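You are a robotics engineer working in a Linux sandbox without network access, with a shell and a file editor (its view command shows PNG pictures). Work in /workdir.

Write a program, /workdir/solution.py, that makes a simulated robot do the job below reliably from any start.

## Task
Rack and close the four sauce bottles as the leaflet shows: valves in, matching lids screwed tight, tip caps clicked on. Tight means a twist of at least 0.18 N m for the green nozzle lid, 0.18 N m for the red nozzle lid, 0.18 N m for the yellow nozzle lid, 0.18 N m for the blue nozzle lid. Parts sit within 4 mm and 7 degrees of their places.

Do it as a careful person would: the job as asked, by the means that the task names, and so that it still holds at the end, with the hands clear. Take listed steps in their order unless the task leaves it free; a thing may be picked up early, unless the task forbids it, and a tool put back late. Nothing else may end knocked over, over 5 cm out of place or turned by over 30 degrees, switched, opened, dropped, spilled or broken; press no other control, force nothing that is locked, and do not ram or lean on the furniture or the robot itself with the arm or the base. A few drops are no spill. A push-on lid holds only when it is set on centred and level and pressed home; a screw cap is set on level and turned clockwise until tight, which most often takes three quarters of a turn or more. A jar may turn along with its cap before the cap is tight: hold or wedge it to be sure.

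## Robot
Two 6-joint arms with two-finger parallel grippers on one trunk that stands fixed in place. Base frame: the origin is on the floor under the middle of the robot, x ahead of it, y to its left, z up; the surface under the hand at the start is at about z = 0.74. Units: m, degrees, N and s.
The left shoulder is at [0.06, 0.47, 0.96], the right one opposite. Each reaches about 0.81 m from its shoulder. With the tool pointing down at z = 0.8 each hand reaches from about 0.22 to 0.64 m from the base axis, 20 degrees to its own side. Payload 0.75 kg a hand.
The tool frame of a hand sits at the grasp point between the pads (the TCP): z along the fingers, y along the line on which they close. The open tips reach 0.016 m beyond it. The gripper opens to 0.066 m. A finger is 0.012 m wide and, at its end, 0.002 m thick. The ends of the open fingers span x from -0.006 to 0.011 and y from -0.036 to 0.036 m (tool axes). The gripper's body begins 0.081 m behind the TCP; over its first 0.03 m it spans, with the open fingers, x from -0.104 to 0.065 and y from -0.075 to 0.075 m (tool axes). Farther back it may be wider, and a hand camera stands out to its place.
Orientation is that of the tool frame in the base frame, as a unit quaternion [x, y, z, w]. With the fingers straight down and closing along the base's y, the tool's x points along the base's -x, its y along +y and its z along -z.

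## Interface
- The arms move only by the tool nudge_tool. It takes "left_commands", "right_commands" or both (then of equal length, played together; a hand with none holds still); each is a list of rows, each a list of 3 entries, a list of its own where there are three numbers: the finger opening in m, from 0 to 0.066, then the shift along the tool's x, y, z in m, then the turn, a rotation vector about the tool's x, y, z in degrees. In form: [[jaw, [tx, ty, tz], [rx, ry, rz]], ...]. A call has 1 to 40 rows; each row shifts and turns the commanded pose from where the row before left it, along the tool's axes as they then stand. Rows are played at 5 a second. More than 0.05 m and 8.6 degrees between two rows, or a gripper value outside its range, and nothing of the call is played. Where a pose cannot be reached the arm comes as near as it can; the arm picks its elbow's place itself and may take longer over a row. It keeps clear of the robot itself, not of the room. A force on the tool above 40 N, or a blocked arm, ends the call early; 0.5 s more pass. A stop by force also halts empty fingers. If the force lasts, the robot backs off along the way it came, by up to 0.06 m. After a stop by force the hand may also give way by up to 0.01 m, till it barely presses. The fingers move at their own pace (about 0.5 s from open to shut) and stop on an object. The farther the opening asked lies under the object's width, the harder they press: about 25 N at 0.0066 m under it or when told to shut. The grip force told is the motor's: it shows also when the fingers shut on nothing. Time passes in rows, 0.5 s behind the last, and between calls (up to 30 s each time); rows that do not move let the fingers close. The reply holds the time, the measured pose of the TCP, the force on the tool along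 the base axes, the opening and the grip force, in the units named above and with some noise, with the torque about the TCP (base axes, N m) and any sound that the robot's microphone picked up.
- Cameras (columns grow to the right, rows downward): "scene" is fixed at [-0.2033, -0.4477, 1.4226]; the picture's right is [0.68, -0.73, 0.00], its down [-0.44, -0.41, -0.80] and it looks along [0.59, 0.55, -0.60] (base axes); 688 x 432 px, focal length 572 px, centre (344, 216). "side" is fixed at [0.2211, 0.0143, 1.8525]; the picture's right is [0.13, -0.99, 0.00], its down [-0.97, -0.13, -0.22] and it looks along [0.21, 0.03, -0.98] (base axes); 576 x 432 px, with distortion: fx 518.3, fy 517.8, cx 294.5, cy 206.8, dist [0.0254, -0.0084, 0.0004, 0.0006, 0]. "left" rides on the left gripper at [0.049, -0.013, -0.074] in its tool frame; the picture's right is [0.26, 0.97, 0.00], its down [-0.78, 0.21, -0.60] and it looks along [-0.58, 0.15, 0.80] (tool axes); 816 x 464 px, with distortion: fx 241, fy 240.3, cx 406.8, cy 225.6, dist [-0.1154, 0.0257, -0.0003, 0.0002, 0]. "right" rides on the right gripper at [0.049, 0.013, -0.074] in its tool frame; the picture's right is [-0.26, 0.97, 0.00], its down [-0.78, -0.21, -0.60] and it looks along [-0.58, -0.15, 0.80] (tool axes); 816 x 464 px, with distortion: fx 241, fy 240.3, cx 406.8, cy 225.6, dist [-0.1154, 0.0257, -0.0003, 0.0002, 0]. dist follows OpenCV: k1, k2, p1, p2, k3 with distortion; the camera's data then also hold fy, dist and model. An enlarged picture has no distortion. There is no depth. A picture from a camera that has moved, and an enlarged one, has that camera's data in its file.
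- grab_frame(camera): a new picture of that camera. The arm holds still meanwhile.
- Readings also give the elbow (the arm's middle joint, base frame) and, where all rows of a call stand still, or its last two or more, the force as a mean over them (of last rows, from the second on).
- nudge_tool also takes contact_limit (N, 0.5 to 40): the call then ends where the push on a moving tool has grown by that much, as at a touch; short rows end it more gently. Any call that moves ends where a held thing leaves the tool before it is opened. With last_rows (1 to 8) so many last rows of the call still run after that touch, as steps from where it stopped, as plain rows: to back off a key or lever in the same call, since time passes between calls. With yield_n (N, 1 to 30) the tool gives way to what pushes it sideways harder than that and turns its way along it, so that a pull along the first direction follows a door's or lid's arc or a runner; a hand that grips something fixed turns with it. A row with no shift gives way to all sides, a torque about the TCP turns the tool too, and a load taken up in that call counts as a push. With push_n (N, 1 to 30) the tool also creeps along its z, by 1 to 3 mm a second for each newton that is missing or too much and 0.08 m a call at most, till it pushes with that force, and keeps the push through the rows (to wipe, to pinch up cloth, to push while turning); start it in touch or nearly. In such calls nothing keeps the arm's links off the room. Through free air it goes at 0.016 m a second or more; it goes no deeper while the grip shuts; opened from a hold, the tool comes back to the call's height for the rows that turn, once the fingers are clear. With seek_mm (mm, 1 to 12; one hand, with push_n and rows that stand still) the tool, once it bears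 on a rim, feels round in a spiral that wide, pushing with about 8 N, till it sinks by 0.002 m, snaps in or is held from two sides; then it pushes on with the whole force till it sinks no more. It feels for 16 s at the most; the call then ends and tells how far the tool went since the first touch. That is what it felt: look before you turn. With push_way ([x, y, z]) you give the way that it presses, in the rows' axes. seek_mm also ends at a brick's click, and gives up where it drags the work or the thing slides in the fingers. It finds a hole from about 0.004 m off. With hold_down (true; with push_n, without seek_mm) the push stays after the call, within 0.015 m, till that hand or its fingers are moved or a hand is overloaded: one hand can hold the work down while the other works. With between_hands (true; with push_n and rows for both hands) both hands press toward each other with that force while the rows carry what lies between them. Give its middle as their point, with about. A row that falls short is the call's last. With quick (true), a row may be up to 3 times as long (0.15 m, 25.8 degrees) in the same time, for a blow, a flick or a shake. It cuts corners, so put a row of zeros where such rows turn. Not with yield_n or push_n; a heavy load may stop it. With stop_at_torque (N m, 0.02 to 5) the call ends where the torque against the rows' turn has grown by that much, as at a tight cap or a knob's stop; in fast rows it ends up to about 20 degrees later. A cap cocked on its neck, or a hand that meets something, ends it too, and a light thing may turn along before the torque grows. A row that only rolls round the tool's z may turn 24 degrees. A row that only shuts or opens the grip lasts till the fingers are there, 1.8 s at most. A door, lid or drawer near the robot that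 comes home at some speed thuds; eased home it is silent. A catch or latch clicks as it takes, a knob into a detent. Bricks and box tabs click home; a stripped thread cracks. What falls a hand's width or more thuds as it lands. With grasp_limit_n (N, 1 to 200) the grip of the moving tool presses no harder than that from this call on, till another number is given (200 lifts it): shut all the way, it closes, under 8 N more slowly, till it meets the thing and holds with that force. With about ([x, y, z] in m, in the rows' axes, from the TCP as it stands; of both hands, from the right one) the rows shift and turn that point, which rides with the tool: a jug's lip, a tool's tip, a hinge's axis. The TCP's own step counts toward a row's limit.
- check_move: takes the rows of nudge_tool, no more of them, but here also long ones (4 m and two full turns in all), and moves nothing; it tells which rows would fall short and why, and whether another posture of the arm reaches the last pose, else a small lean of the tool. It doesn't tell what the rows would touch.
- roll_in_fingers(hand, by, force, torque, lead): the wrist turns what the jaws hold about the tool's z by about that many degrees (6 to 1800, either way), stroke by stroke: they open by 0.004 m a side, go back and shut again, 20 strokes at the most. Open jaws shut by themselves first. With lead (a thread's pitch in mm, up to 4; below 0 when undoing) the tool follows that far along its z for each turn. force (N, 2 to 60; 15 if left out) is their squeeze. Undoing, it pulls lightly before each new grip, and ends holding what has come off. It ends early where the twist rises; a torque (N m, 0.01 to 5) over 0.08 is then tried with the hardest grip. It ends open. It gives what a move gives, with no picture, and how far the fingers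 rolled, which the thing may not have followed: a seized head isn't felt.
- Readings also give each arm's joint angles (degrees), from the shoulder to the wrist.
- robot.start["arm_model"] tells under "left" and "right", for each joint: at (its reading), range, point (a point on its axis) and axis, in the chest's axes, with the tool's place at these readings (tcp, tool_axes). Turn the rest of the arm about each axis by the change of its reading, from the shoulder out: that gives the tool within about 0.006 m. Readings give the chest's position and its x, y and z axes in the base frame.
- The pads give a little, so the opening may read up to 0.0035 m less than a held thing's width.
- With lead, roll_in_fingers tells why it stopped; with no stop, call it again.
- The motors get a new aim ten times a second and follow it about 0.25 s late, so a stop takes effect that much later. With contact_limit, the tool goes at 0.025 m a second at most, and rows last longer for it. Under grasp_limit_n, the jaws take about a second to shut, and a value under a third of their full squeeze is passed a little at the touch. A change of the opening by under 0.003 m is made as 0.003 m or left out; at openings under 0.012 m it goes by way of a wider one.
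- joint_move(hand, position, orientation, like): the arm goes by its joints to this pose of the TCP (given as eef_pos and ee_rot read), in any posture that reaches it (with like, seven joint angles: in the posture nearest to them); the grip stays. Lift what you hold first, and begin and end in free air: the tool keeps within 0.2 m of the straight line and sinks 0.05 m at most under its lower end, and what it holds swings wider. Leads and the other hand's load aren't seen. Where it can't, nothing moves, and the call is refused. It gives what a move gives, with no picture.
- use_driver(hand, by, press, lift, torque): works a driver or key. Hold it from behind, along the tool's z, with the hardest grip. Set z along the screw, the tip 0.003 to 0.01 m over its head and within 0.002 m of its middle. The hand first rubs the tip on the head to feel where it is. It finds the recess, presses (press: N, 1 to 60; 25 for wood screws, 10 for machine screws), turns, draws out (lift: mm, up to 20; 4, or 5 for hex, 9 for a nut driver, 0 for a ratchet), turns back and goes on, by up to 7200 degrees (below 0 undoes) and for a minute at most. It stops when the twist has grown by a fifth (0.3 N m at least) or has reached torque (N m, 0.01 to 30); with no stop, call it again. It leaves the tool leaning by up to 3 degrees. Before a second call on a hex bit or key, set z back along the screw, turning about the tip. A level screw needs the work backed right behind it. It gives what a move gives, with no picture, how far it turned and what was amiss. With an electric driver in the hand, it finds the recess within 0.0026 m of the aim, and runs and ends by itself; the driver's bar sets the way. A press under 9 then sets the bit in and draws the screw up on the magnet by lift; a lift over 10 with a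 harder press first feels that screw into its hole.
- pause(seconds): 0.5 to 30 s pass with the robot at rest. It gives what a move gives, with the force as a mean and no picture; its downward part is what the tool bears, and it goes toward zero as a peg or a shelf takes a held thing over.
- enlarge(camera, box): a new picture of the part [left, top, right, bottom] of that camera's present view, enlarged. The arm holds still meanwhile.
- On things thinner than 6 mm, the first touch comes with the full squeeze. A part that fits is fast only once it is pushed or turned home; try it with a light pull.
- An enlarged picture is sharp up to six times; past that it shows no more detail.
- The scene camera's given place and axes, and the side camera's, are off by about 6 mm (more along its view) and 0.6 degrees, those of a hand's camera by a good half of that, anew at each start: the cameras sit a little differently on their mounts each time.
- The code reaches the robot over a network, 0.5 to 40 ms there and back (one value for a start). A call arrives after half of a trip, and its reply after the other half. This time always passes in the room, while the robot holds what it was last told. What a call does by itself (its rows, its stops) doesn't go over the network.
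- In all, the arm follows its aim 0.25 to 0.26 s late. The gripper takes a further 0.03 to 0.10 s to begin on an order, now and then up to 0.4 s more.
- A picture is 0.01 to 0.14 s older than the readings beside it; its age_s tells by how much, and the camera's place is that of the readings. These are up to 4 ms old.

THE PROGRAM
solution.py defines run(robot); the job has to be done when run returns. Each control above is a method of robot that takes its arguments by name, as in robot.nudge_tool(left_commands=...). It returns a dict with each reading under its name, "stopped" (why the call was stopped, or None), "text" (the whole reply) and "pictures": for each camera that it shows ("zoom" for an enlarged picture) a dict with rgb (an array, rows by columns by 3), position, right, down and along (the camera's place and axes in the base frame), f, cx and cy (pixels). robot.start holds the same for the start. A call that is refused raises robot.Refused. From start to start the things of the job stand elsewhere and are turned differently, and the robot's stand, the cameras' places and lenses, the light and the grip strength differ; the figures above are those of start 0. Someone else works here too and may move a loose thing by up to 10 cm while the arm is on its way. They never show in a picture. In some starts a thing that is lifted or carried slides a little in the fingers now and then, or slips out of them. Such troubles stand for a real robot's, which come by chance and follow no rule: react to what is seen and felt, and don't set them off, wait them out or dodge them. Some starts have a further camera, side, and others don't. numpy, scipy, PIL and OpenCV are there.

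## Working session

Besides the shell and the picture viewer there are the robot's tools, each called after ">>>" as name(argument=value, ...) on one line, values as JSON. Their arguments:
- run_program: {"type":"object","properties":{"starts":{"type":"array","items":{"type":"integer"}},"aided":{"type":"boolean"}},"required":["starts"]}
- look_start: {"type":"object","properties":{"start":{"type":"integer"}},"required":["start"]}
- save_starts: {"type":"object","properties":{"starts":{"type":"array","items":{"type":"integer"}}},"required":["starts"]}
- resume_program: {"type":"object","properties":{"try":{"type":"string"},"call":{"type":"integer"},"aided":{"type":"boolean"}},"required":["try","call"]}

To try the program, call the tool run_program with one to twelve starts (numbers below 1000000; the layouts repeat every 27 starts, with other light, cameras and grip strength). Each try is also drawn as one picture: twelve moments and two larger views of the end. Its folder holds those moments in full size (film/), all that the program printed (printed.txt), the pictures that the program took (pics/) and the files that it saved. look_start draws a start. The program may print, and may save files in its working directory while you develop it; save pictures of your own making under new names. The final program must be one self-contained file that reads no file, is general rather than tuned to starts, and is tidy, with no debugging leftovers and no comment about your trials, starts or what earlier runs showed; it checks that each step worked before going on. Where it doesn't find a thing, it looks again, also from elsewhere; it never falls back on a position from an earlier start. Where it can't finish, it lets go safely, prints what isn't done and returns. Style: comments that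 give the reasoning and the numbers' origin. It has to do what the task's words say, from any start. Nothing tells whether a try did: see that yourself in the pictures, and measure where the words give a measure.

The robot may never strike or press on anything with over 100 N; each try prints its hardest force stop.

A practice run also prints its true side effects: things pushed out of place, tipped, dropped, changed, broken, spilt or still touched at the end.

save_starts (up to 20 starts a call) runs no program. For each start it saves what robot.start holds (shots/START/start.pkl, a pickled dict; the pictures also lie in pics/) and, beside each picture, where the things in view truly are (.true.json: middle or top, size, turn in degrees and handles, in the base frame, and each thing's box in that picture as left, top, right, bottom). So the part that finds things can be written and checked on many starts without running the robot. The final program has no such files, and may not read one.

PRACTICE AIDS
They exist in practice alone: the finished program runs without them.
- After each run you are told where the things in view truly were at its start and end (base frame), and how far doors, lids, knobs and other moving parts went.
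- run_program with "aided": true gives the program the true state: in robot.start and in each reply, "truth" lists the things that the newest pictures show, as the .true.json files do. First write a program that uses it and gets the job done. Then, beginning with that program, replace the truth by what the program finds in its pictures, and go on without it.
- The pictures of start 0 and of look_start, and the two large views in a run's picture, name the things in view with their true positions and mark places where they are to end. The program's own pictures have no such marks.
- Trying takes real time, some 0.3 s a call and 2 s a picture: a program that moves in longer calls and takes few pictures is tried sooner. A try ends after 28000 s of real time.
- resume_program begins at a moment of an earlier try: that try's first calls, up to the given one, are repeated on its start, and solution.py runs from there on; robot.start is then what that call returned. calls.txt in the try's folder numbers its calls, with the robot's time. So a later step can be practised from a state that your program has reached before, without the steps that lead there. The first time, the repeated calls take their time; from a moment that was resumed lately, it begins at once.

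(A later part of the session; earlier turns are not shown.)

```bash
cd /workdir; cat src/d_arm.py src/e_plan.py
```

```text
# ----------------------------------------------------------------------- arms

HANDS = ("left", "right")
OPEN = 0.066
# The degrees by which a hand may be tilted from straight down.
TILTS = np.arange(0, 61, 5)
# Degrees by which each joint's aim must lead it before it slides, backward and forward, and
# what each N m of the arm's weight adds to that; measured by stepping the joints to and fro.
SLACK = np.radians([[-0.17, -0.32, 0, -0.2, -0.05, -0.18], [0.17, 0.1, 0.25, 0.25, 0.3, 0.18]])
SLACK_PER_NM = np.radians([[0, -0.22, -0.28, 0, -0.5, 0], [0, -0.055, -0.1, 0, -0.4, 0]])
# N m per radian by which a joint's motor answers a lead of its aim.
STIFFNESS = np.array([70, 265, 227, 30, 100, 9])
# A joint nearer than this to its goal is left alone: about 0.3 mm at the fingers.
CLOSE_ENOUGH = np.radians([0.04, 0.04, 0.05, 0.1, 0.08, 0.15])


class Trouble(Exception):
    """A step did not work; the text says what was seen."""


class NoWay(Trouble):
    """An arm has not set out, since it has no free way."""


class Chain:
    """One arm's kinematics, from the joint axes that the robot tells at the start."""

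    def __init__(self, model, chest):
        self.real = [k for k, axis in enumerate(model["axis"]) if any(axis)]
        self.home = np.radians(model["at"])[self.real]
        self.limits = np.radians(model["range"])[self.real]
        self.axes = unit(np.array(model["axis"], float)[self.real])
        self.points = np.array(model["point"])[self.real] + chest
        self.tool = pose(np.add(model["tcp"], chest), Rotation.from_matrix(np.array(model["tool_axes"]).T).as_matrix())
        self.shoulder = self.points[1]

    def links(self, joints):
        """The tool's pose and each joint's point and axis at these joint angles."""
        moved, points, axes = np.eye(4), [], []
        for point, axis, angle in zip(self.points, self.axes, joints - self.home):
            points.append(moved[:3, :3] @ point + moved[:3, 3])
            axes.append(moved[:3, :3] @ axis)
            axes_turn = turn(axis * angle)
            moved = moved @ pose(point - axes_turn @ point, axes_turn)
        return moved @ self.tool, np.array(points), np.array(axes)

    def jacobian(self, joints):
        tool, points, axes = self.links(joints)
        return tool, np.hstack([np.cross(axes, tool[:3, 3] - points), axes]).T

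    def solve(self, goal, joints):
        """Joint angles near the given ones that reach the goal, and the distance left."""
        joints = np.array(joints, float)
        for _ in range(40):
            tool, slopes = self.jacobian(joints)
            miss = np.r_[goal[:3, 3] - tool[:3, 3], turn_vector(goal[:3, :3] @ tool[:3, :3].T)]
            if np.abs(miss).max() < 1e-5:
                break
            step = np.linalg.solve(slopes.T @ slopes + 1e-5 * np.eye(6), slopes.T @ miss)
            joints = np.clip(joints + step * min(1, 0.4 / np.abs(step).max()), *self.limits.T)
        return joints, np.abs(miss).max()

    def weight(self, joints):
        """Torque of the arm's own weight on each joint, for three masses of about 0.8 kg."""
        tool, points, axes = self.links(joints)
        masses = np.array([(points[1] + points[2]) / 2, (points[2] + points[4]) / 2, (points[4] + tool[:3, 3]) / 2])
        levers = np.cross(masses[None] - points[:, None], -8 * UP)
        return np.einsum("jmk,jk,jm->j", levers, axes, np.arange(6)[:, None] < [2, 3, 6])


def between(a, b, share):
    return pose(a[:3, 3] + share * (b[:3, 3] - a[:3, 3]),
                turn(share * turn_vector(b[:3, :3] @ a[:3, :3].T)) @ a[:3, :3])


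def apart(a, b):
    """Metres and degrees between two poses."""
    return np.linalg.norm(b[:3, 3] - a[:3, 3]), np.degrees(np.linalg.norm(turn_vector(b[:3, :3] @ a[:3, :3].T)))


def eased(rows):
    """Shares of a move that would take so many rows at full speed, starting and ending gently."""
    count = int(np.ceil(rows + 1.5))
    speeds = np.minimum(np.minimum(np.arange(count) + 1, np.arange(count)[::-1] + 0.5) / 2.2, 1)
    while speeds.sum() / speeds.max() < rows:
        speeds = np.insert(speeds, speeds.argmax(), speeds.max())
    return np.cumsum(speeds) / speeds.sum()


def spaced(corners, step=0.035, degrees=7.0):
    """One pose for each row along straight legs through the corners."""
    poses = []
    for a, b in zip(corners, corners[1:]):
        length, angle = apart(a, b)
        poses += [between(a, b, share) for share in eased(max(length / step, angle / degrees))]
    return poses


class Arm:
    """An arm as it truly stands. Its readings are corrected by a fitted error model, and its
    aim leads each joint by the slack that friction leaves."""

    def __init__(self, robot, hand):
        self.robot, self.hand = robot, hand
        self.side = 1 if hand == "left" else -1
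        self.chain = Chain(robot.start["arm_model"][hand], np.array(robot.start["chest position"]))
        # Joint offsets, sag of each joint per N m, and shift and turn of the arm's foot.
        self.error = np.zeros(18)
        self.bias = np.zeros(6)
        self.jaw, self.load, self.heard = OPEN, 0.0, ""
        # The thing in the fingers, its pose in the tool's frame, and the pose from which it was taken.
        self.held = self.in_hand = self.source = None
        # For each tilt, by how much room it is to be avoided since it led to trouble.
        self.dislike = np.zeros(len(TILTS))
        self.read(robot.start)
        self.aim = self.joints.copy()
        self.picture = View(robot.start["pictures"][hand])
        self.told_mounts = [inv(self.chain.links(self.joints)[0]) @ self.picture.told]
        self.mount = self.told_mounts[0]

    def read(self, reply):
        told = pose(reply[self.hand + "_eef_pos"], Rotation.from_quat(reply[self.hand + "_ee_rot"]).as_matrix())
        # The pose is told more finely than the joint angles are.
        self.angles = list(reply[self.hand + "_joint angles"])
        self.joints = self.chain.solve(told, np.radians(self.angles)[self.chain.real])[0]
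        self.width = reply[self.hand + "_width"]
        self.squeeze = reply[self.hand + "_gripper_force"]
        self.force = np.array(reply.get(self.hand + "_mean force", reply[self.hand + "_contact_force"]))
        self.moment = np.array(reply[self.hand + "_moment"])

    def foot(self, error):
        return pose(self.chain.shoulder) @ twist(error[12:]) @ pose(-self.chain.shoulder)

    def tool_at(self, joints, error=None, weight=None):
        error = self.error if error is None else error
        weight = self.chain.weight(joints) if weight is None else weight
        return self.foot(error) @ self.chain.links(joints + error[:6] + error[6:12] * weight)[0]

    @property
    def tool(self):
        return self.tool_at(self.joints)

    def joints_for(self, goal, near):
        """The readings at which the tool truly stands at the goal."""
        offsets = self.error[:6] + self.error[6:12] * self.chain.weight(near)
        true, miss = self.chain.solve(inv(self.foot(self.error)) @ goal, near + offsets)
        if miss > 3 * MM:
            raise Trouble(f"the {self.hand} arm cannot reach {goal[:3, 3].round(3)}")
        return true - self.error[:6] - self.error[6:12] * self.chain.weight(true - offsets)

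    def aims(self, poses, push=(0, 0, 0), torque=(0, 0, 0)):
        """Joint aims that lead the tool through the poses while it bears its load and
        exerts a force and a torque."""
        self.origin = last = self.joints
        aims = []
        for goal, push in zip(poses, np.broadcast_to(push, (len(poses), 3))):
            joints = self.joints_for(goal, last)
            slack = SLACK + SLACK_PER_NM * self.chain.weight(joints) + self.bias
            way = np.sign(joints - last) * (np.abs(joints - last) > CLOSE_ENOUGH)
            # A joint that is to stand still is aimed at the middle of its slack.
            last = np.where(way, joints, last)
            wrench = np.r_[np.add(push, self.load * UP), torque]
            aims.append(last + slack.mean(0) + way * (slack[1] - slack[0]) / 2
                        + self.chain.jacobian(joints)[1].T @ wrench / STIFFNESS)
            self.way, self.goal = way, last
        return aims

    def learn(self):
        """After a move through free air, lead the joints that fell short by a little more."""
        moved = (np.abs(self.goal - self.origin) > np.radians(0.15)) & (self.way != 0)
        self.bias = 0.95 * self.bias + 0.2 * moved * np.clip(self.goal - self.joints, -0.01, 0.01)

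    def rows_needed(self, aim):
        """How many rows the way to a joint aim takes. The elbow's friction reads as a force on the tool
        that grows with its speed and as the arm gets straight: some 32 N at the pace allowed here."""
        (a, _, _), (b, points, _) = self.chain.links(self.aim), self.chain.links(aim)
        length, angle = apart(a, b)
        bend = np.degrees(np.arccos(unit(points[2] - points[1]) @ unit(points[4] - points[2])))
        return int(max(length / 0.046, angle / 8.2, np.degrees(abs(aim - self.aim)[2]) / max(2, (bend - 22) / 4))) + 1

    def rows(self, aim, count):
        """So many rows of nudge_tool that lead to a joint aim."""
        poses = [self.chain.links(joints)[0] for joints in np.linspace(self.aim, aim, count + 1)]
        steps = [untwist(inv(a) @ b).round(9) for a, b in itertools.pairwise(poses)]
        self.aim = aim
        return [[float(self.jaw), step[:3].tolist(), np.degrees(step[3:]).tolist()] for step in steps]

    def anchor(self):
        """Tell the arm its aim outright: at the start and after a stop it is not known."""
        slack = SLACK + SLACK_PER_NM * self.chain.weight(self.joints)
        self.aim = self.joints + slack.mean(0) + self.chain.jacobian(self.joints)[1][2] * self.load / STIFFNESS
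        goal = self.chain.links(self.aim)[0]
        try:
            self.read(self.robot.joint_move(hand=self.hand, position=goal[:3, 3].tolist(), like=self.angles,
                                            orientation=Rotation.from_matrix(goal[:3, :3]).as_quat().tolist()))
        except self.robot.Refused:
            self.aim = self.joints

    def move(self, *corners, step=0.04, degrees=7.5):
        """Go through free air along straight legs."""
        play({self: self.aims(spaced([self.tool, *corners], step, degrees))})
        self.learn()

    def settle(self, goal, point=(0, 0, 0), across=0.7 * MM, upright=1.2 * MM):
        """Go to a near goal and correct until the point (tool axes) stands there."""
        for _ in range(5):
            miss = carry(self.tool, point) - carry(goal, point)
            if np.hypot(*miss[:2]) < across and abs(miss[2]) < upright and apart(self.tool, goal)[1] < 1:
                break
            self.move(goal, step=0.015)

    def grip(self, jaw, **options):
        self.jaw = jaw
        play({self: []}, **options)

    def view(self, box=None):
        """A picture of the hand's camera, or of a box in it, placed by the arm's true pose."""
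        if box is None:
            picture = self.robot.grab_frame(camera=self.hand)["pictures"][self.hand]
        else:
            picture = self.robot.enlarge(camera=self.hand, box=box)["pictures"]["zoom"]
        view = View(picture, gains=self.picture.gains)
        # The camera's told place is fresher and finer than the last move's readings.
        self.told_mounts.append(inv(self.chain.links(self.joints)[0]) @ view.told)
        first = self.told_mounts[0]
        usual = first @ twist(np.median([untwist(inv(first) @ m) for m in self.told_mounts], axis=0))
        self.joints = view.joints = self.chain.solve(view.told @ inv(usual), self.joints)[0]
        view.arm, view.width = self, self.width
        self.place_view(view)
        return view

    def place_view(self, view):
        tool = self.tool_at(view.joints)
        view.eye = tool @ self.mount
        view.blockers = [(block, tool @ pose((0, side * view.width / 2, 0))) for side, block in FINGERS]

    def zoom(self, points):
        """An enlarged picture that holds these points with some room around them."""
        self.picture.eye = self.tool @ self.mount
        uv = np.clip(self.picture.project(points), 0, self.picture.size)
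        size = self.picture.size
        # Past six times an enlarged picture shows no more detail.
        half = size / 2 * min(1, max(1 / 6, ((np.ptp(uv, axis=0) + 16) / size).max()))
        middle = np.clip((uv.min(0) + uv.max(0)) / 2, half, size - half)
        return self.view([int(v) for v in np.r_[middle - half, middle + half]])


def play(aims, still=1, **options):
    """Play joint aims on one arm or on both in step. Each moving row shakes the arm a
    little, so still rows follow."""
    rows = {arm: [] for arm in aims}
    for k in range(max(map(len, aims.values())) + still):
        goals = {arm: path[k] if k < len(path) else arm.aim for arm, path in aims.items()}
        count = max(arm.rows_needed(goal) for arm, goal in goals.items())
        for arm, goal in goals.items():
            rows[arm] += arm.rows(goal, count)
    robot = arm.robot
    for first in range(0, len(rows[arm]), 40):
        try:
            reply = robot.nudge_tool(**{arm.hand + "_commands": own[first:first + 40] for arm, own in rows.items()},
                                     **options)
        except robot.Refused as refusal:
            raise Trouble(f"a move was refused: {refusal}") from None
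        for arm in aims:
            arm.read(reply)
            arm.heard += reply["text"]
        if reply["stopped"]:
            raise Trouble(f"a move was stopped: {reply['stopped']}")


# ------------------------------------------------------------------- planning

# The room that the arms keep on their ways where they can: calibration leaves about 2 mm, and
# the soft joints stray by up to 10 mm in a fast move.
MARGIN = 0.016
# Upper arm, forearm, and wrist to TCP, from the arm's model.
UPPER_ARM, FOREARM, HAND = 0.3059, 0.3, 0.1997
# Balls (x, y, z, radius in mm, tool axes) that cover a shut finger and the gripper's body,
# after pictures of one hand taken from the side.
FINGER_BALLS = np.array([(1.5, 1.3, 14, 2.3), (6.5, 1.3, 14, 2.3), (-1, 3.5, 7, 3.5), (8, 3.5, 7, 3.5),
                         (-3, 6, -2, 5), (8, 6, -2, 5), (-6, 9, -13, 7), (9, 9, -13, 7),
                         (-10, 12, -27, 10), (9, 12, -27, 10), (-16, 17, -45, 14), (13, 17, -45, 14),
                         (-16, 18, -65, 15), (13, 18, -65, 15)]) * MM
BODY_BALLS = np.array([(x, y, -95, 17) for x in (-30, 14) for y in (-62, -31, 0, 31, 62)]
                      + [(54, 14, -91, 18), (54, -14, -91, 18), (-62, 0, -122, 30), (-95, 0, -125, 34),
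                         (-116, 0, -125, 30), (0, 0, -135, 42), (0, 0, -185, 42)]) * MM


def box(x0, x1, y0, y1, top):
    return Block([(x / MM, y / MM, z / MM) for x in (x0, x1) for y in (y0, y1) for z in (0.3, top)]), pose()


# The table, and the plank that carries the arms, as the fixed cameras show them.
FURNITURE = [box(-1, 2, -2, 2, TABLE), box(-1, 0.17, -2, 2, 0.835)]
# The other kit on the table, from the rack's middle: its low parts, its tall ones, its leaflet.
NEIGHBOURS = [box(-0.28, 0.4, 0.43, 1.2, 0.79), box(-0.28, 0.4, 0.52, 1.2, 0.88), box(0.11, 0.4, 0.485, 1.2, 1.0)]
# The table's front and right edges from the rack's middle.
EDGES = np.array([-0.28, -0.385])


def posture(arm, tools):
    """For many tool poses: elbow, wrist, and the metres to spare before the arm no longer takes
    them with ease. The wrist stays bent, since near straight its two rolls would have to spin."""
    shoulder, z = arm.chain.shoulder, tools[:, :3, 2]
    wrist = tools[:, :3, 3] - HAND * z
    span = wrist - shoulder
    length = np.linalg.norm(span, axis=1)
    outward = unit(span * [1, 1, 0])
    rise = np.arcsin(span[:, 2] / length) + np.arccos(np.clip(
        (UPPER_ARM ** 2 + length ** 2 - FOREARM ** 2) / (2 * UPPER_ARM * length), -1, 1))
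    elbow = shoulder + UPPER_ARM * (np.cos(rise)[:, None] * outward + np.sin(rise)[:, None] * UP)
    forearm = unit(wrist - elbow)
    hinge = unit(np.cross(forearm, z))
    cosines = [(forearm * z).sum(1), (hinge * np.cross(UP, outward)).sum(1), (hinge * tools[:, :3, 1]).sum(1)]
    bend, arm_roll, hand_roll = np.degrees(np.arccos(np.clip(cosines, -1, 1)))
    # The arm is straight at 0.606 m, and its shoulder ends 9 degrees over level. A degree of the
    # shoulder's counts as 3 mm, one of the wrist's as 1 mm.
    spare = [0.602 - length, length - 0.24, np.hypot(span[:, 0], span[:, 1]) - 0.11, (np.degrees(rise) - 11) * 3 * MM,
             (bend - 18) * MM, (122 - bend) * MM, (105 - arm_roll) * MM, (165 - hand_roll) * MM]
    return elbow, wrist, np.min(spare, axis=0)


def arm_balls(arm, tools, jaw, held=None):
    """Middles (pose, ball, axis) and radii of the balls that cover an arm and what it holds."""
    own = [(FINGER_BALLS + [0, jaw / 2, 0, 0]) * [1, side, 1, 1] for side in (1, -1)] + [BODY_BALLS]
    if held is not None:
        thing, in_hand = held
        own.append(np.c_[carry(in_hand, thing.shape.skin), np.full(len(thing.shape.skin), 1 * MM)])
    own = np.vstack(own)
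    middles = own[:, :3] @ tools[:, :3, :3].transpose(0, 2, 1) + tools[:, None, :3, 3]
    elbow, wrist, _ = posture(arm, tools)
    shares = np.linspace(0, 1, 6)[:, None]
    forearm = wrist[:, None] + shares * (elbow - wrist)[:, None]
    return np.concatenate([middles, forearm], axis=1), np.r_[own[:, 3], np.full(len(shares), 0.04)]


def clearance(arm, tools, jaw, obstacles, held=None, other=None, spare=0.0):
    """For each tool pose, the least gap (up to 0.04 m) between the arm with what it holds and
    the obstacles or the other arm; -1 where the arm does not take the pose with ease."""
    tools = np.reshape(tools, (-1, 4, 4))
    easy = posture(arm, inv(arm.foot(arm.error)) @ tools)[2] > spare
    gaps = np.full(len(tools), -1.0)
    if not easy.any():
        return gaps
    middles, radii = arm_balls(arm, tools[easy], jaw, held)
    points, radii = middles.reshape(-1, 3), np.tile(radii, len(middles))
    least = np.full(len(points), 0.04)
    for shape, at in obstacles:
        corners = carry(at, shape.corners)
        near = np.flatnonzero(points[:, 2] - radii < corners[:, 2].max() + 0.04)
        near = near[np.maximum(corners.min(0) - points[near], points[near] - corners.max(0)).max(1) < radii[near] + 0.04]
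        if len(near):
            least[near] = np.minimum(least[near], shape.distance(carry(inv(at), points[near])) - radii[near])
    if other is not None:
        theirs, sizes = arm_balls(other, other.tool[None], other.jaw)
        near = np.flatnonzero((np.abs(points - theirs[0].mean(0)) < np.ptp(theirs[0], axis=0) + 0.15).all(1))
        if len(near):
            # The robot keeps some room between its arms by itself, so leave it 0.02 m more.
            least[near] = np.minimum(least[near], (cdist(points[near], theirs[0]) - sizes).min(1) - radii[near] - 0.02)
    gaps[easy] = least.reshape(len(middles), -1).min(1)
    return gaps


def blend(a, b, shares, long_way=False):
    """The poses at these shares of the straight leg from a to b, turning the short or the long way round."""
    vector = turn_vector(b[:3, :3] @ a[:3, :3].T)
    poses = np.tile(np.eye(4), (len(shares), 1, 1))
    poses[:, :3, 3] = a[:3, 3] + np.outer(shares, b[:3, 3] - a[:3, 3])
    poses[:, :3, :3] = Rotation.from_rotvec(np.outer(shares, vector - 2 * np.pi * long_way * unit(vector))).as_matrix() @ a[:3, :3]
    return poses


def along(a, b):
    """Poses about 0.01 m apart on the leg from a to b; the hand's body is 0.15 m from its TCP."""
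    length, angle = apart(a, b)
    return blend(a, b, np.linspace(0, 1, int((length + 0.15 * np.radians(angle)) / 0.01) + 2))


def route(start, goal, gaps, edges=None, long_way=False):
    """Corners of a short path with room to spare by gaps(poses), or None. Given the table's
    edges it keeps low and within them, so that a thing which slips does not fall far."""
    ends, low = np.array([start, goal]), edges is not None
    end_gaps = gaps(ends)
    if end_gaps[1] < 0:
        return None

    def leg_gap(a, b):
        # An arm may leave from wherever it stands.
        poses = along(a, b)
        return np.where(np.linalg.norm(poses[:, :3, 3] - start[:3, 3], axis=1) < 0.006, 1, gaps(poses)).min()

    if leg_gap(start, goal) > min(MARGIN, np.abs(end_gaps).min() - 2 * MM) and (not low or apart(start, goal)[0] < 0.12):
        return [goal]
    # A lattice through the goal, and a column over the start; the tool turns as it gets on.
    cell = np.array([0.025, 0.025, 0.02])
    first = np.floor((ends[:, :3, 3].min(0) - (0.13, 0.1, 0) - goal[:3, 3]) / cell)
    last = np.ceil((ends[:, :3, 3].max(0) + (0.1, 0.1, 0.15) - goal[:3, 3]) / cell)
    steps = np.array([s for s in itertools.product(*map(np.arange, first, last + 1)) if any(s)])
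    places = np.vstack([ends[:, :3, 3], start[:3, 3] + np.outer(np.arange(1, 8) * cell[2], UP), goal[:3, 3] + steps * cell])
    from_ends = cdist(places * [1, 1, 0.3], ends[:, :3, 3] * [1, 1, 0.3]) + 1e-9
    nodes = blend(start, goal, from_ends[:, 0] / from_ends.sum(1), long_way)
    nodes[:, :3, 3] = places
    room = np.r_[np.abs(end_gaps).clip(3 * MM, 0.04), gaps(nodes[2:])]
    nodes, room = nodes[room >= 3 * MM], room[room >= 3 * MM]
    places = nodes[:, :3, 3]
    toll = 1 + (np.maximum(MARGIN + 4 * MM - room, 0) / 0.005) ** 2
    if low:
        toll += 25 * (places[:, 2] - places[:, 2].min()) + 40 * np.maximum(edges + 0.07 - places[:, :2], 0).max(1)
    pairs = KDTree(places).query_pairs(0.043, output_type="ndarray")
    costs = np.linalg.norm(places[pairs[:, 0]] - places[pairs[:, 1]], axis=1) * toll[pairs].sum(1)
    for _ in range(12):
        graph = csr_matrix((costs, pairs.T), shape=(len(nodes),) * 2)
        before = dijkstra(graph, directed=False, indices=1, return_predecessors=True)[1]
        if before[0] < 0:
            break
        path = [0]
        while path[-1] != 1:
            path.append(before[path[-1]])
        # Straighten it: from each corner go to the farthest node that loses no room and no lowness.
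        corners = [0]
        while corners[-1] < len(path) - 1:
            i = corners[-1]
            for j in range(len(path) - 1, i, -1):
                part = path[i:j + 1]
                rise = np.linspace(*places[[path[i], path[j]], 2], len(part)) - places[part, 2]
                needed = max(min(MARGIN, room[part].min() - 2 * MM), 1 * MM) if j > i + 1 else 1 * MM
                if (not low or rise.max() < 0.015) and leg_gap(nodes[path[i]], nodes[path[j]]) >= needed:
                    corners.append(j)
                    break
            else:
                costs[(pairs == sorted(path[i:i + 2])).all(1)] = np.inf
                break
        else:
            return [nodes[path[k]] for k in corners[1:]]
    # The short way round may lead through the end of the wrist's range.
    return None if long_way or apart(start, goal)[1] < 90 else route(start, goal, gaps, edges, True)
```

```bash
cd /workdir; cat src/h_work.py
```

```text
# ------------------------------------------------------------- choosing grips

# The point of the pads that holds things, in the tool's frame.
PAD = np.array([4.5, 0, 11]) * MM
HEADINGS = np.arange(-180, 180, 10)
# Room around the hand: the least that will do, enough to look no further, and all that is of use.
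LEAST, ENOUGH, AMPLE = 2.5 * MM, 7 * MM, 15 * MM
# The width of the plate's tabs, a tight lid's foot on its bottle, and the pitch of their thread.
TAB, TIGHT_AT, PITCH = 29.8 * MM, 120.5 * MM, 4 * MM


class Handling:
    """How a kind of part is handled. In mm: how high on it the pads take it when it stands, and when
    it has toppled (waist); the height of its seat on the thing below, how far above that it begins to
    enter, and how far above it is clear of that thing. In degrees from upright, after its outline: how
    else it can come to rest, and from how far it safely drops back onto its foot. Its weight in N."""

    def __init__(self, height, waist, seat, entry, clear, rests, rights, weight=0.0):
        self.height, self.waist, self.seat, self.entry, self.clear = np.array([height, waist, seat, entry, clear]) * MM
        self.rests, self.rights, self.weight = rests, rights, weight


# A bottle is taken by its neck, a valve by its stem, a lid by its nozzle's cone. A bottle's seat is
# the base, under the plate; a lid's is where it rests on the thread before it is turned.
HANDLING = {"bottle": Handling(126, 55, -42.5, 52.5, 66, [90], 8, weight=2.0),
            "valve": Handling(19, 9.9, 125.3, 8.7, 21, [144, 180], 48),
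            "lid": Handling(26, 9, 127, 9.2, 31, [90, 122], 36),
            "cap": Handling(12, 10, 43.5, 9.4, 21, [90, 180], 16)}

# An arm, its tool's poses where it takes a part and where it puts it, the width held, and the least room.
Move = collections.namedtuple("Move", "arm take put width room")


def grip_pose(place, heading, tilt):
    axes = tool_axes(heading, tilt)
    return pose(place - axes @ PAD, axes)


GRIPS = np.array([grip_pose(np.zeros(3), heading, tilt) for tilt in TILTS for heading in HEADINGS])
# Grips across a part's axis from all the way round, with either side of the hand up.
GRIPS_ACROSS = np.array([grip_pose(np.zeros(3), heading, tilt) for heading in (0, 180) for tilt in range(-180, 180, 5)])


def jaw_for(width):
    """An opening that leaves 9 mm on either side."""
    return min(width + 0.018, OPEN)


def width_of(part):
    return part.shape.width(HANDLING[part.kind].height)


def headroom(part, pad):
    """How far above that height the pads wait: over the part, and over a lid that may stand beside it."""
    return max(part.corners()[:, 2].max() + 0.014, TABLE + LID.height + 0.012) - pad


def cone_height(tilt):
    """The height of PAD on a lid when the fingertips' lower corners all but rest on its top (17.8 mm)."""
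    return (17.8 + 5 * np.cos(np.radians(tilt)) + 4.15 * np.sin(np.radians(tilt)) + 1.5) * MM


class Grips:
    """Of poses for every tilt and heading, the one for each tilt that suits an arm best."""

    def __init__(self, arm, poses, room, width):
        outward = unit((poses[:, :3, 3] - arm.chain.shoulder) * [1, 1, 0])
        off = np.degrees(np.arccos((np.cross(poses[:, :3, 1], UP) * outward).sum(1).clip(-1, 1)))
        # Where there is room anyway, a well bent arm whose hand points away from the shoulder is the steadiest.
        liking = np.where(off < 95, room + 0.03 * posture(arm, poses)[2].clip(0, 0.06) - 3e-5 * off, -2)
        best = np.arange(len(TILTS)) * len(HEADINGS) + liking.reshape(len(TILTS), -1).argmax(1)
        self.arm, self.width, self.poses, self.room, self.liking = arm, width, poses[best], room[best], liking[best]


def best_move(takes, puts):
    """The best way for one arm to take a part at one place and set it at another. The part stays
    upright, so the tilt is the same at both; near 20 degrees the camera sees the work best."""
    liking = np.array([np.minimum(take.liking, put.liking) + 0.2 * np.maximum(take.liking, put.liking) - take.arm.dislike
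                       for take, put in zip(takes, puts)]) - 5e-5 * np.abs(TILTS - 20)
    hand, k = np.unravel_index(liking.argmax(), liking.shape)
    take, put = takes[hand], puts[hand]
    return Move(take.arm, take.poses[k], put.poses[k], take.width, min(take.room[k], put.room[k]))


class Planner(Bench):
    """Chooses arms, grips and places."""

    def stack(self, place):
        return [thing for thing in self.things if thing.round and np.linalg.norm((thing.place - place)[:2]) < 0.015]

    def distances(self, points, but):
        """How far each point is from all things but these."""
        return np.min([shape.distance(carry(inv(at), points.reshape(-1, 3)))
                       for shape, at in self.bodies(but) + self.furniture[1:]], axis=0).reshape(points.shape[:-1])

    def room(self, arm, poses, width, rise, but):
        """The room at each pose and up to rise above it. The fingertips have to come near the table, so that
        only counts for the hand's body; a nearly straight arm is unsteady, so its reach to spare counts too."""
        body = (poses[:, 2, :3] @ BODY_BALLS[:, :3].T - BODY_BALLS[:, 3]).min(1) + poses[:, 2, 3] - TABLE
        room = np.minimum(body, 0.6 * posture(arm, poses)[2]).clip(max=AMPLE)
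        obstacles = self.bodies(but) + self.furniture[1:]
        for lift in np.linspace(0, rise, 3):
            open_yet = room > -0.01
            room[open_yet] = np.minimum(room[open_yet], clearance(arm, raised(poses[open_yet], lift), jaw_for(width), obstacles))
        return room

    def choices(self, poses, width, rise, but):
        return [Grips(arm, poses, self.room(arm, poses, width, rise, but), width) for arm in self.arms]

    def grips(self, part, place, rise, but=()):
        """Each arm's grips on the part, were it to stand at that place."""
        poses = pose(place + UP * HANDLING[part.kind].height) @ GRIPS
        return self.choices(poses, width_of(part), rise, [part, *but, *self.stack(place)])

    def takes(self, part, place=None, but=()):
        place = part.place if place is None else place
        return self.grips(part, place, headroom(part.at(pose(place)), place[2] + HANDLING[part.kind].height), but)

    def viewpoint(self, part, place):
        """A move to where the hand's camera has a part of that size at that place in full view, just
        short of its fingertips: 18 degrees off the tool's z."""
        target = (0.049, 0, -0.074) + (0.14 + part.shape.height) * np.array([-0.31, 0, 0.95])
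        views = self.choices(pose(place + UP * part.shape.height / 2) @ GRIPS @ pose(PAD - target), OPEN, 0, [part])
        return best_move(views, views)

    def spots(self, part, near):
        """Free places for a part, well within the table's edges and 0.035 m apart, the nearest first."""
        grid = np.array(list(itertools.product(np.arange(-0.23, 0.17, 0.01), np.arange(-0.32, 0.38, 0.01), [0])))
        grid = grid + self.rack.place * [1, 1, 0] + UP * TABLE
        grid = grid[self.distances(grid + UP * 0.005, [part]) > part.shape.radius + 0.035]
        while len(grid):
            spot = grid[np.linalg.norm((grid - near)[:, :2], axis=1).argmin()]
            grid = grid[np.linalg.norm(grid - spot, axis=1) > 0.035]
            yield spot

    def common_spots(self, part, count):
        """Spots before the rack, midway between the arms, where both get at a part easily."""
        return itertools.islice(self.spots(part, np.array([max(0.33, self.rack.place[0] - 0.2), 0, TABLE])), count)

    def plan(self, part, seat, but=()):
        """The room on a part's way to its seat, the first move of that way, and whether that goes
        to the seat itself and not to a spot where either arm can take the part anew."""
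        takes, puts = self.takes(part, but=but), self.grips(part, seat, HANDLING[part.kind].clear, but)
        move = best_move(takes, puts)
        best = (move.room, move, True)
        # A second move has its own risk, so it has to give 2 mm more room.
        hope = min(max(grips.room.max() for grips in both) for both in (takes, puts)) - 2 * MM
        for spot in self.common_spots(part, 10):
            if best[0] >= min(ENOUGH, hope):
                break
            there = self.takes(part, spot, but)
            move = best_move(takes, there)
            best = max(best, (min(move.room, best_move(there, puts).room) - 2 * MM, move, False), key=lambda way: way[0])
        return best

    def in_the_way(self, room_without, places):
        """The loose parts near these places that have to go for room_without(parts) to be enough."""
        def distance(part):
            return min(np.linalg.norm((part.place - place)[:2]) for place in places)

        away = sorted((part for part in self.loose() if part.round and not part.angle and 0.01 < distance(part) < 0.25),
                      key=distance)
        wanted = min(ENOUGH, room_without(away)) - 2 * MM
        for part in away[::-1]:
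            if room_without([other for other in away if other is not part]) >= wanted:
                away.remove(part)
        return away

    def aside(self, part, room_without, others):
        """A move that takes a part to the nearest spot where it is in nobody's way."""
        takes, frame, wanted = self.takes(part), part.frame, min(ENOUGH, room_without([part] + others)) - 2 * MM
        for spot in itertools.islice(self.spots(part, part.place), 60):
            part.frame = level(*spot)
            helps = room_without(others) >= wanted
            part.frame = frame
            if helps:
                move = best_move(takes, self.takes(part, spot))
                if move.room >= max(LEAST, min(ENOUGH, max(grips.room.max() for grips in takes)) - 2 * MM):
                    return move
        raise Trouble(f"the {part.name} is in the way, and there is no place for it")

    def waist_grips(self, part, place, states, but=()):
        """The poses of the grips across a part's waist, and each arm's room at them, for
        each state (yaw, and angle from upright) in which it might rest at a place."""
        waist = HANDLING[part.kind].waist
        bodies = np.array([level(*place, yaw) @ part.shape.resting(angle) for yaw, angle in states])
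        poses = bodies[:, None] @ pose(UP * waist) @ GRIPS_ACROSS
        room = [self.room(arm, poses.reshape(-1, 4, 4), part.shape.width(waist), 0.05, [part, *but]) for arm in self.arms]
        return poses, np.reshape(room, (2, *poses.shape[:2]))

    def fallen_grips(self, part, but=()):
        yaws = [yaw_of(part.frame)] if part.angle % 180 else np.radians(HEADINGS[::2])
        return self.waist_grips(part, part.place, [(yaw, part.angle) for yaw in yaws], but)

    def rightings(self, part):
        """First moves of ways to stand a toppled part up, the best first. The hand turns it by about 90 degrees
        at most, and not in every direction, so it may have to be laid down and taken anew on the way."""
        def toll(room):
            # Counted in moves: 5 mm of room are as risky as one more move.
            return np.where(room > 0, ((AMPLE - room) / 0.01) ** 4, np.inf)

        how, found = HANDLING[part.kind], []
        takes, room = self.fallen_grips(part)
        states = np.array(list(itertools.product(np.radians(HEADINGS[::2]), [0, how.rights / 2, how.rights, *how.rests])))
        stands = states[:, 1] <= how.rights
        for spot in itertools.chain(itertools.islice(self.spots(part, part.place), 2), self.common_spots(part, 3)):
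            puts, there = self.waist_grips(part, spot, states)
            skins = np.array([carry(level(*spot, yaw) @ part.shape.resting(angle), part.shape.skin) for yaw, angle in states])
            there = np.minimum(there, self.distances(skins, [part]).min(1)[:, None] - 0.01)
            left = np.where(stands, 0.5 * states[:, 1] / how.rights, np.inf)
            for _ in range(2):
                onward = (toll(there) + left[:, None]).min(1, keepdims=True)
                left = np.where(stands, left, 1.5 + (toll(there) + onward).min((0, 2)))
            total = toll(room.max(1, keepdims=True)) + toll(there) + left[:, None]
            for hand, state in zip(*np.nonzero(np.isfinite(total.min(2)))):
                grip = total[hand, state].argmin()
                take, put = takes[room[hand, :, grip].argmax(), grip], puts[state, grip]
                length, angle = apart(take, put)
                found.append((total[hand, state, grip] + 2 * length + angle / 180, Move(
                    self.arms[hand], take, put, part.shape.width(how.waist), there[hand, state, grip])))
        return [move for _, move in sorted(found, key=lambda entry: entry[0])]

    def righting(self, part):
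        """The best of them for which there is a free way from the one pose to the other."""
        for move in self.rightings(part)[:20]:
            held = (part, inv(move.take) @ part.placed()[0][1])
            gaps = functools.partial(clearance, move.arm, jaw=move.width, obstacles=self.bodies([part]) + self.furniture, held=held)
            if route(raised(move.take, 0.04), raised(move.put, 0.04), gaps, self.rack.place[:2] + EDGES):
                return move
        raise Trouble(f"no hand can stand the {part.name} up")

    def plate_seat(self):
        return self.rack.frame @ pose((0, 0, BASE.height + POST.profile[1, 1]))

    def plate_way(self):
        """The plate's poses: lifted, before the pins, over them (7 mm above their tips), and on the posts."""
        over = raised(self.plate_seat(), 0.026)
        return raised(self.plate.frame, over[2, 3] - self.plate.place[2]), pose((-0.03, 0, 0)) @ over, over, self.plate_seat()

    def plate_grips(self, but=()):
        """The room on the plate's way, and for each arm its grip across the tab at its own end."""
        corners = [self.plate.frame, *self.plate_way()]
        way = np.concatenate([along(a, b) for a, b in zip(corners, corners[1:])])
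        but = [self.plate, self.rack, *but]
        rooms, grips = [self.distances(np.array([carry(frame, PLATE.skin) for frame in way]), but).min()], {}
        for arm in self.arms:
            choices = np.array([grip_pose(np.array([0, arm.side * 0.164, 0.008]), -90 * arm.side, tilt) for tilt in TILTS])
            room = self.room(arm, (way[:, None] @ choices).reshape(-1, 4, 4), TAB, 0.03, but).reshape(len(way), -1).min(0)
            best = (room - 5e-5 * np.abs(TILTS - 25) - arm.dislike).argmax()
            rooms.append(room[best])
            grips[arm] = choices[best]
        return min(rooms), grips

    def strokes(self, lid):
        """The arm and the tilt that turn a lid best, and the first and last heading of a long and of a short
        clockwise stroke. Over more than 120 degrees the arm's errors would drag the bottle about."""
        headings, found = np.arange(175, -180, -5), []
        for arm, (k, tilt) in itertools.product(self.arms, enumerate(TILTS)):
            poses = np.array([grip_pose(lid.place + UP * (cone_height(tilt) - 0.006), h, tilt) for h in headings])
            free = self.room(arm, poses, width_of(lid), 0.012, self.stack(lid.place)) > 5 * MM
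            stretch = np.linalg.norm(posture(arm, poses)[1] - arm.chain.shoulder, axis=1)
            for first, end in np.flatnonzero(np.diff(np.r_[False, free, False])).reshape(-1, 2):
                best, spans = first + stretch[first:end].argmin(), []
                for steps in np.minimum((24, 8), end - 1 - first):
                    spans.append(np.clip(best - steps // 2, first, end - 1 - steps) + np.array([0, steps]))
                # An upright hand presses with less strain on its wrist; past 0.55 m the
                # arm is so straight that its friction drowns the twist that it feels.
                worth = (2.5 * np.ptp(spans[0]) - 0.25 * tilt - 500 * max(stretch[spans[1]].max() - 0.55, 0)
                         - 3000 * arm.dislike[k])
                if end - first > 4:
                    found.append((worth, arm, tilt, *headings[np.array(spans)]))
        if not found:
            raise Trouble(f"no arm has room to turn the {lid.name}")
        return max(found, key=lambda entry: entry[0])[1:]
```

```bash
cd /workdir; cat src/i_job.py | head -330
```

```text
# ------------------------------------------------------------- handling parts

def holding(arm, frame):
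    """The tool's pose with the held part at that pose."""
    return frame @ inv(arm.in_hand)


def foot(arm):
    return carry(arm.tool, arm.in_hand[:3, 3])


def holds(arm):
    """Whether the fingers are still held apart; the thinnest piece of any part is 8 mm wide."""
    return arm.width > 4 * MM


class Handler(Planner):
    """Takes round parts, sets them down, and stands them up when they have toppled."""

    def look_held(self, arm):
        """Find how the part sits in the fingers. They centre it between them, but it may slide or swivel."""
        part = arm.held
        # The fingers hide much of a small part, and its shadow on them has edges of its own.
        for reach, swivel, seen in ((3 * MM, 2, SEEN), (12 * MM, 10, 0.3)):
            if not holds(arm):
                raise Trouble(f"the {part.name} is not in the fingers")
            fit = self.look(arm, part, reach, np.r_[reach, 1 * MM, reach, np.radians([0.8, swivel, 0.005])])
            if fit.share > seen:
                arm.in_hand = inv(arm.tool) @ fit.frame
                return
        raise Trouble(f"the {part.name} is not seen in the fingers")

    def grasp(self, part, move):
        """Come down on a part and shut the fingers on it; gives the tool's pose in the part's frame."""
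        arm = move.arm
        if not part.angle % 180:
            part.frame = level(*part.place, yaw_of(move.take))
        grip, lift = inv(part.frame) @ move.take, headroom(part, carry(move.take, PAD)[2])
        self.park(self.other(arm))
        arm.jaw = jaw_for(move.width)
        self.travel(arm, raised(move.take, lift))
        self.locate(arm, part, 6 * MM, self.glance(arm))
        arm.move(raised(part.frame @ grip, lift - 0.005), part.frame @ grip, step=0.015)
        self.locate(arm, part, 3 * MM)
        arm.settle(part.frame @ grip, PAD, 1 * MM, 1 * MM)
        arm.grip(0.0, still=2)
        if abs(arm.width - move.width) > 5 * MM:
            raise Trouble(f"the fingers shut to {arm.width} m on the {part.name}")
        return grip

    def fetch(self, part, move):
        """Take a part and lift it; gives the pose in which the move is to leave it."""
        arm = move.arm
        goal = move.put @ inv(self.grasp(part, move)) @ part.bodies[0][1]
        part.lay(part.placed()[0][1])
        arm.held, arm.source, arm.load = part, part.frame, HANDLING[part.kind].weight
        arm.in_hand = inv(arm.tool) @ part.frame
        arm.in_hand[1, 3] = 0
        self.rise(arm, 0.02)
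        self.look_held(arm)
        return goal

    def lower(self, arm, goal, **options):
        """Lower the held part to a pose in which it is borne; aim 2 mm deeper, so that it does touch."""
        play({arm: arm.aims(spaced([arm.tool, holding(arm, raised(goal, -2 * MM))], 0.012))}, **options)

    def unload(self, arm):
        """From here on the part is borne by what it stands on, though the fingers are still shut."""
        arm.held.frame, arm.held, arm.load = levelled(arm.tool @ arm.in_hand), None, 0.0

    def withdraw(self, arm, lift=0.02):
        arm.jaw = arm.jaw or jaw_for(arm.width)
        play({arm: arm.aims([arm.tool])}, still=2)
        self.rise(arm, lift)

    def relocate(self, part, move):
        """Carry an upright part to another place on the table, and see that it stands there."""
        arm, goal = move.arm, self.fetch(part, move)
        self.travel(arm, holding(arm, raised(goal, 0.02)))
        self.glance(arm)
        self.look_held(arm)
        self.lower(arm, goal)
        self.unload(arm)
        self.withdraw(arm)
        self.locate(arm, part, 4 * MM)

    def make_room(self, room_without, places):
        away = self.in_the_way(room_without, places)
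        while away:
            part = away.pop(0)
            self.relocate(part, self.aside(part, room_without, away))

    def examine(self, part, place, rests):
        """See from near by whether a lost part is about that place, upright or at one of the rests, and how."""
        move = self.viewpoint(part, place)
        if move.room <= 0:
            return False
        arm, reach = move.arm, 0.015 + part.shape.height / 3
        self.park(self.other(arm))
        arm.jaw = OPEN
        try:
            self.travel(arm, move.take)
        except NoWay:
            return False
        guesses = [part.at(level(*place, yaw), angle) for angle in (0, *rests)
                   for yaw in np.radians(np.arange(0, 360, 15 if angle % 180 else 360))]
        for reach, keep in ((reach, 5), (4 * MM, 1)):
            view = arm.zoom(around(np.vstack([guess.corners() for guess in guesses]), reach))
            scores = [match(view, guess, self.bodies(), reach) for guess in guesses]
            guesses = [guesses[k] for k in np.argsort(scores)[::-1][:keep]]
        if max(scores) > MATCH:
            part.lay(guesses[0].frame, guesses[0].angle)
            self.things.append(part)
        return part in self.things

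    def stand_up(self, part):
        """Turn a toppled part upright again."""
        for _ in range(5):
            if self.fallen_grips(part)[1].max() < ENOUGH - 2 * MM:
                self.make_room(lambda but: self.fallen_grips(part, but)[1].max(), [part.place])
            move = self.righting(part)
            arm, goal = move.arm, self.fetch(part, move)
            self.rise(arm, 0.02)
            self.travel(arm, holding(arm, raised(goal, 0.04)))
            self.look_held(arm)
            self.lower(arm, goal)
            self.unload(arm)
            self.lose(part)
            self.withdraw(arm, part.shape.height + 0.01)
            if not self.examine(part, np.r_[carry(goal, UP * part.shape.height / 4)[:2], TABLE], HANDLING[part.kind].rests):
                raise Trouble(f"the {part.name} is not seen where it was set down")
            if not part.angle:
                return
        raise Trouble(f"the {part.name} does not stay upright")

    def let_go(self, arm, put_back):
        """Set down what the arm holds, where it came from or else right below; open, and go up clear of everything."""
        arm.anchor()
        part = arm.held
        if part and holds(arm):
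            if put_back:
                self.rise(arm)
                self.travel(arm, holding(arm, raised(arm.source, 0.04)))
            # The part may have slid in the fingers, so feel for the table.
            drop = part.corners()[:, 2].min() - TABLE
            with contextlib.suppress(Trouble):
                self.lower(arm, raised(arm.tool @ arm.in_hand, -drop), contact_limit=12)
            arm.anchor()
        if part:
            self.unload(arm)
            self.lose(part)
        self.withdraw(arm, max(0.02, 0.95 - arm.tool[2, 3]))

    def recover(self):
        """Bring both arms home with empty hands, and remember the tilts at which things went wrong."""
        for arm in self.arms:
            if apart(arm.tool, self.home(arm))[0] > 0.03:
                arm.dislike += 3 * MM * np.exp(-((TILTS - 180 + lean(arm.tool)) / 10) ** 2)
            for put_back in (True, True, False):
                try:
                    self.let_go(arm, put_back)
                    self.park(arm)
                    break
                except Trouble as trouble:
                    print(trouble)


# -------------------------------------------------------------------- the job

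# The middle slots come first, while the outer ones still leave the hands room.
ORDER = ("red", "yellow", "green", "blue")
# Where a part is offered to its seat: where that is seen, twice, and then around it.
OFFERS = [np.zeros(3)] * 2 + [1.6 * MM * np.array([np.cos(a), np.sin(a), 0]) for a in np.radians([0, 180, 60, 240, 120, 300])]
# Pressed down, a bottle resists a twist with about 0.009 N m for each N: 12 N keep it still while
# its lid runs down the thread, and with 26 N it only turns along well past the 0.18 N m asked.
LIGHT_PRESS, HARD_PRESS = 12.0, 26.0
# How much more twist than in free air the wrist must read for a lid to count as tight.
TWIST = 0.19


def ramp(arm, goal, first, last):
    """Aims that change a downward push by 3 N a row; a sudden one would overshoot."""
    pushes = np.linspace(first, last, int(abs(last - first) / 3) + 2)[1:]
    return arm.aims([goal] * len(pushes), -np.outer(pushes, UP))


def plate_end(arm, frame):
    return carry(frame, list(itertools.product((-0.036, 0.036), (0.1 * arm.side, 0.18 * arm.side), (0, 0.01))))


class Job(Handler):
    """The steps of the leaflet, each with its check."""

    def part(self, kind, colour):
        return next(part for part in self.parts if (part.kind, part.colour) == (kind, colour))

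    def carrier(self, kind, colour):
        """The thing that takes a part, and the seat in that thing's frame."""
        seat = np.array([0, SLOTS[COLOURS.index(colour)] * (kind == "bottle"), HANDLING[kind].seat])
        return self.plate if kind == "bottle" else self.part("lid" if kind == "cap" else "bottle", colour), seat

    def seated(self, kind, colour):
        """The part of that kind that has been set on at that colour's slot, or None."""
        return next((part for part in self.parts if part.kind == kind and part.on is self.carrier(kind, colour)[0]
                     and part.colour in (colour, "orange")), None)

    def is_done(self, kind, colour):
        part = self.plate if kind == "plate" else self.seated(kind, colour)
        return part is not None and part.on is not None and (part.fast or kind not in ("lid", "cap"))

    # Parts that have got lost.

    def seek_on_seat(self, part):
        """A part that was last known right over a seat of its own may well be on it."""
        for colour in COLOURS:
            carrier, seat = self.carrier(part.kind, colour)
            place = carry(carrier.frame, seat)
            if (part.colour in (colour, "orange") and carrier.on and not self.seated(part.kind, colour)
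                    and np.linalg.norm((part.place - place)[:2]) < 0.025 and self.examine(part, place, [])):
                if np.linalg.norm((part.place - place)[:2]) < 5 * MM and part.place[2] < place[2] + 4 * MM:
                    part.on = carrier
                return

    def seek_in(self, chart, tried):
        """Look for the lost parts in a chart's views. The patches of their colours
        are examined, unless they have been tried, since they may have toppled."""
        if self.plate in self.lost() and evidence(chart.views, self.plate.at(self.plate_seat()), self.bodies()) > 0.45:
            self.join_plate()
        self.detect(chart, "plate")
        self.detect(chart, "bottle")
        for part in [part for part in self.lost() if part.round]:
            radius = part.shape.radius
            votes = chart.discs([part.colour], radius, self.bodies(), 0.7 * radius, 0)[part.colour]
            patches = [peak for peak in chart.peaks(votes, 5, radius + 0.02) if peak[0] > 0.2]
            for _, place in sorted(patches, key=lambda peak: np.linalg.norm(peak[1] - part.place) - peak[0])[:3]:
                if part in self.lost() and all(np.linalg.norm(place - old) > 0.015 for old in tried[part]):
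                    tried[part].append(place)
                    self.examine(part, place, HANDLING[part.kind].rests)

    def seek(self, kind):
        """Look for each part that has got lost, and once more when the turn of its kind has come:
        first with the arm on whose side it was, then with the other, then from elsewhere."""
        before = {part: part.place.copy() for part in self.lost() if self.sought[part] <= (part.kind == kind)}
        for part in before:
            if part.round:
                self.seek_on_seat(part)
        side = sum(place[1] - self.rack.place[1] for place in before.values())
        views, tried = [], collections.defaultdict(list)
        for lookouts, arm in itertools.product((LOOKOUTS, OVERHEADS), sorted(self.arms, key=lambda arm: -arm.side * side)):
            if before.keys() & self.lost():
                views += self.look_around(arm, lookouts)
                self.seek_in(self.chart(views), tried)
        self.trusted.update({part: place for part, place in before.items() if np.linalg.norm(part.place - place) < 0.01})
        self.sought = collections.Counter({part: self.sought[part] + (part in before) for part in self.lost()})

    # The plate. Its two holes fit their pins to 0.75 mm, so each hand guides its own end.

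    def carry_plate(self, *frames):
        arms = [arm for arm in self.arms if arm.held]
        ends = [arm.tool @ arm.in_hand for arm in arms]
        way = spaced([between(ends[0], ends[-1], 0.5), *frames], 0.02, 3)
        play({arm: arm.aims([holding(arm, frame) for frame in way]) for arm in arms})

    def look_at_end(self, arm, frame, reach, degrees):
        """The plate's pose as this arm sees its own end."""
        spread = spread_of(self.plate, reach, 3 * MM, degrees)
        fit = self.look(arm, self.plate, reach, spread, plate_end(arm, frame), frame=frame)
        if fit.share < SEEN:
            self.lose(self.plate)
            raise Trouble("the plate is not seen where it was")
        return fit.frame

    def release_plate(self):
        for arm in self.arms:
            arm.held, arm.load, arm.jaw = None, 0.0, jaw_for(TAB)
        play({arm: arm.aims([arm.tool]) for arm in self.arms}, still=2)
        play({arm: arm.aims(spaced([arm.tool, raised(arm.tool, 0.03)], 0.02)) for arm in self.arms})

    def take_plate(self):
        ends = carry(self.plate.frame, np.outer(POSTS, [0, 1, 0]))
        if self.plate_grips()[0] < ENOUGH - 2 * MM:
            self.make_room(lambda but: self.plate_grips(but)[0], [self.plate.place, self.rack.place, *ends])
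        room, grips = self.plate_grips()
        if room < LEAST:
            raise Trouble("the hands have no room at the plate")
        for arm in self.arms:
            arm.jaw = jaw_for(TAB)
            self.travel(arm, raised(self.plate.frame @ grips[arm], 0.03))
            self.glance(arm)
        seen = {arm: self.look_at_end(arm, self.plate.frame, 6 * MM, 0.6) for arm in self.arms}
        play({arm: arm.aims(spaced([arm.tool, raised(seen[arm] @ grips[arm], 0.018), seen[arm] @ grips[arm]], 0.012))
              for arm in self.arms})
        for arm in self.arms:
            arm.settle(seen[arm] @ grips[arm], PAD, 1 * MM)
        for arm in self.arms:
            arm.jaw = 0.0
        play({arm: [] for arm in self.arms}, still=2)
        for arm in self.arms:
            arm.held, arm.in_hand, arm.source, arm.load = self.plate, inv(arm.tool) @ seen[arm], self.plate.frame, 0.6

    def hang_plate(self, before, seat):
        """See both holes and both pins, and lower the one onto the other; tells whether both went on."""
        self.carry_plate(before)
        holes, pins = {}, {}
        for arm in self.arms:
            if not holds(arm):
                raise Trouble(f"the plate is not in the {arm.hand} hand")
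            arm.in_hand = inv(arm.tool) @ self.look_at_end(arm, arm.tool @ arm.in_hand, 4 * MM, 2)
            post = self.rack.placed()[1 + self.arms.index(arm)][1]
            fit = self.look(arm, self.rack, 4 * MM, spread_of(self.rack, 4 * MM, 3 * MM, 0.4),
                            carry(post, POST.corners * [3, 2, 1.1]))
            if fit.share < SEEN:
                raise Trouble("the rack's posts are not seen where they were")
            holes[arm] = carry(arm.in_hand, (0, arm.side * POSTS[0], 0))
            pins[arm] = carry(fit.frame @ inv(self.rack.frame) @ seat, (0, arm.side * POSTS[0], 0))

        def bring(height):
            aims = {}
            for arm in self.arms:
                goal = holding(arm, seat)
                goal[:3, 3] += pins[arm] + UP * height - carry(goal, holes[arm])
                aims[arm] = arm.aims(spaced([arm.tool, goal], 0.01))
            play(aims)
            return max(carry(arm.tool, holes[arm])[2] - pins[arm][2] for arm in self.arms)

        # The pins stand 18.5 mm over the posts.
        for height in (0.026, 0.022, 0.022):
            bring(height)
```

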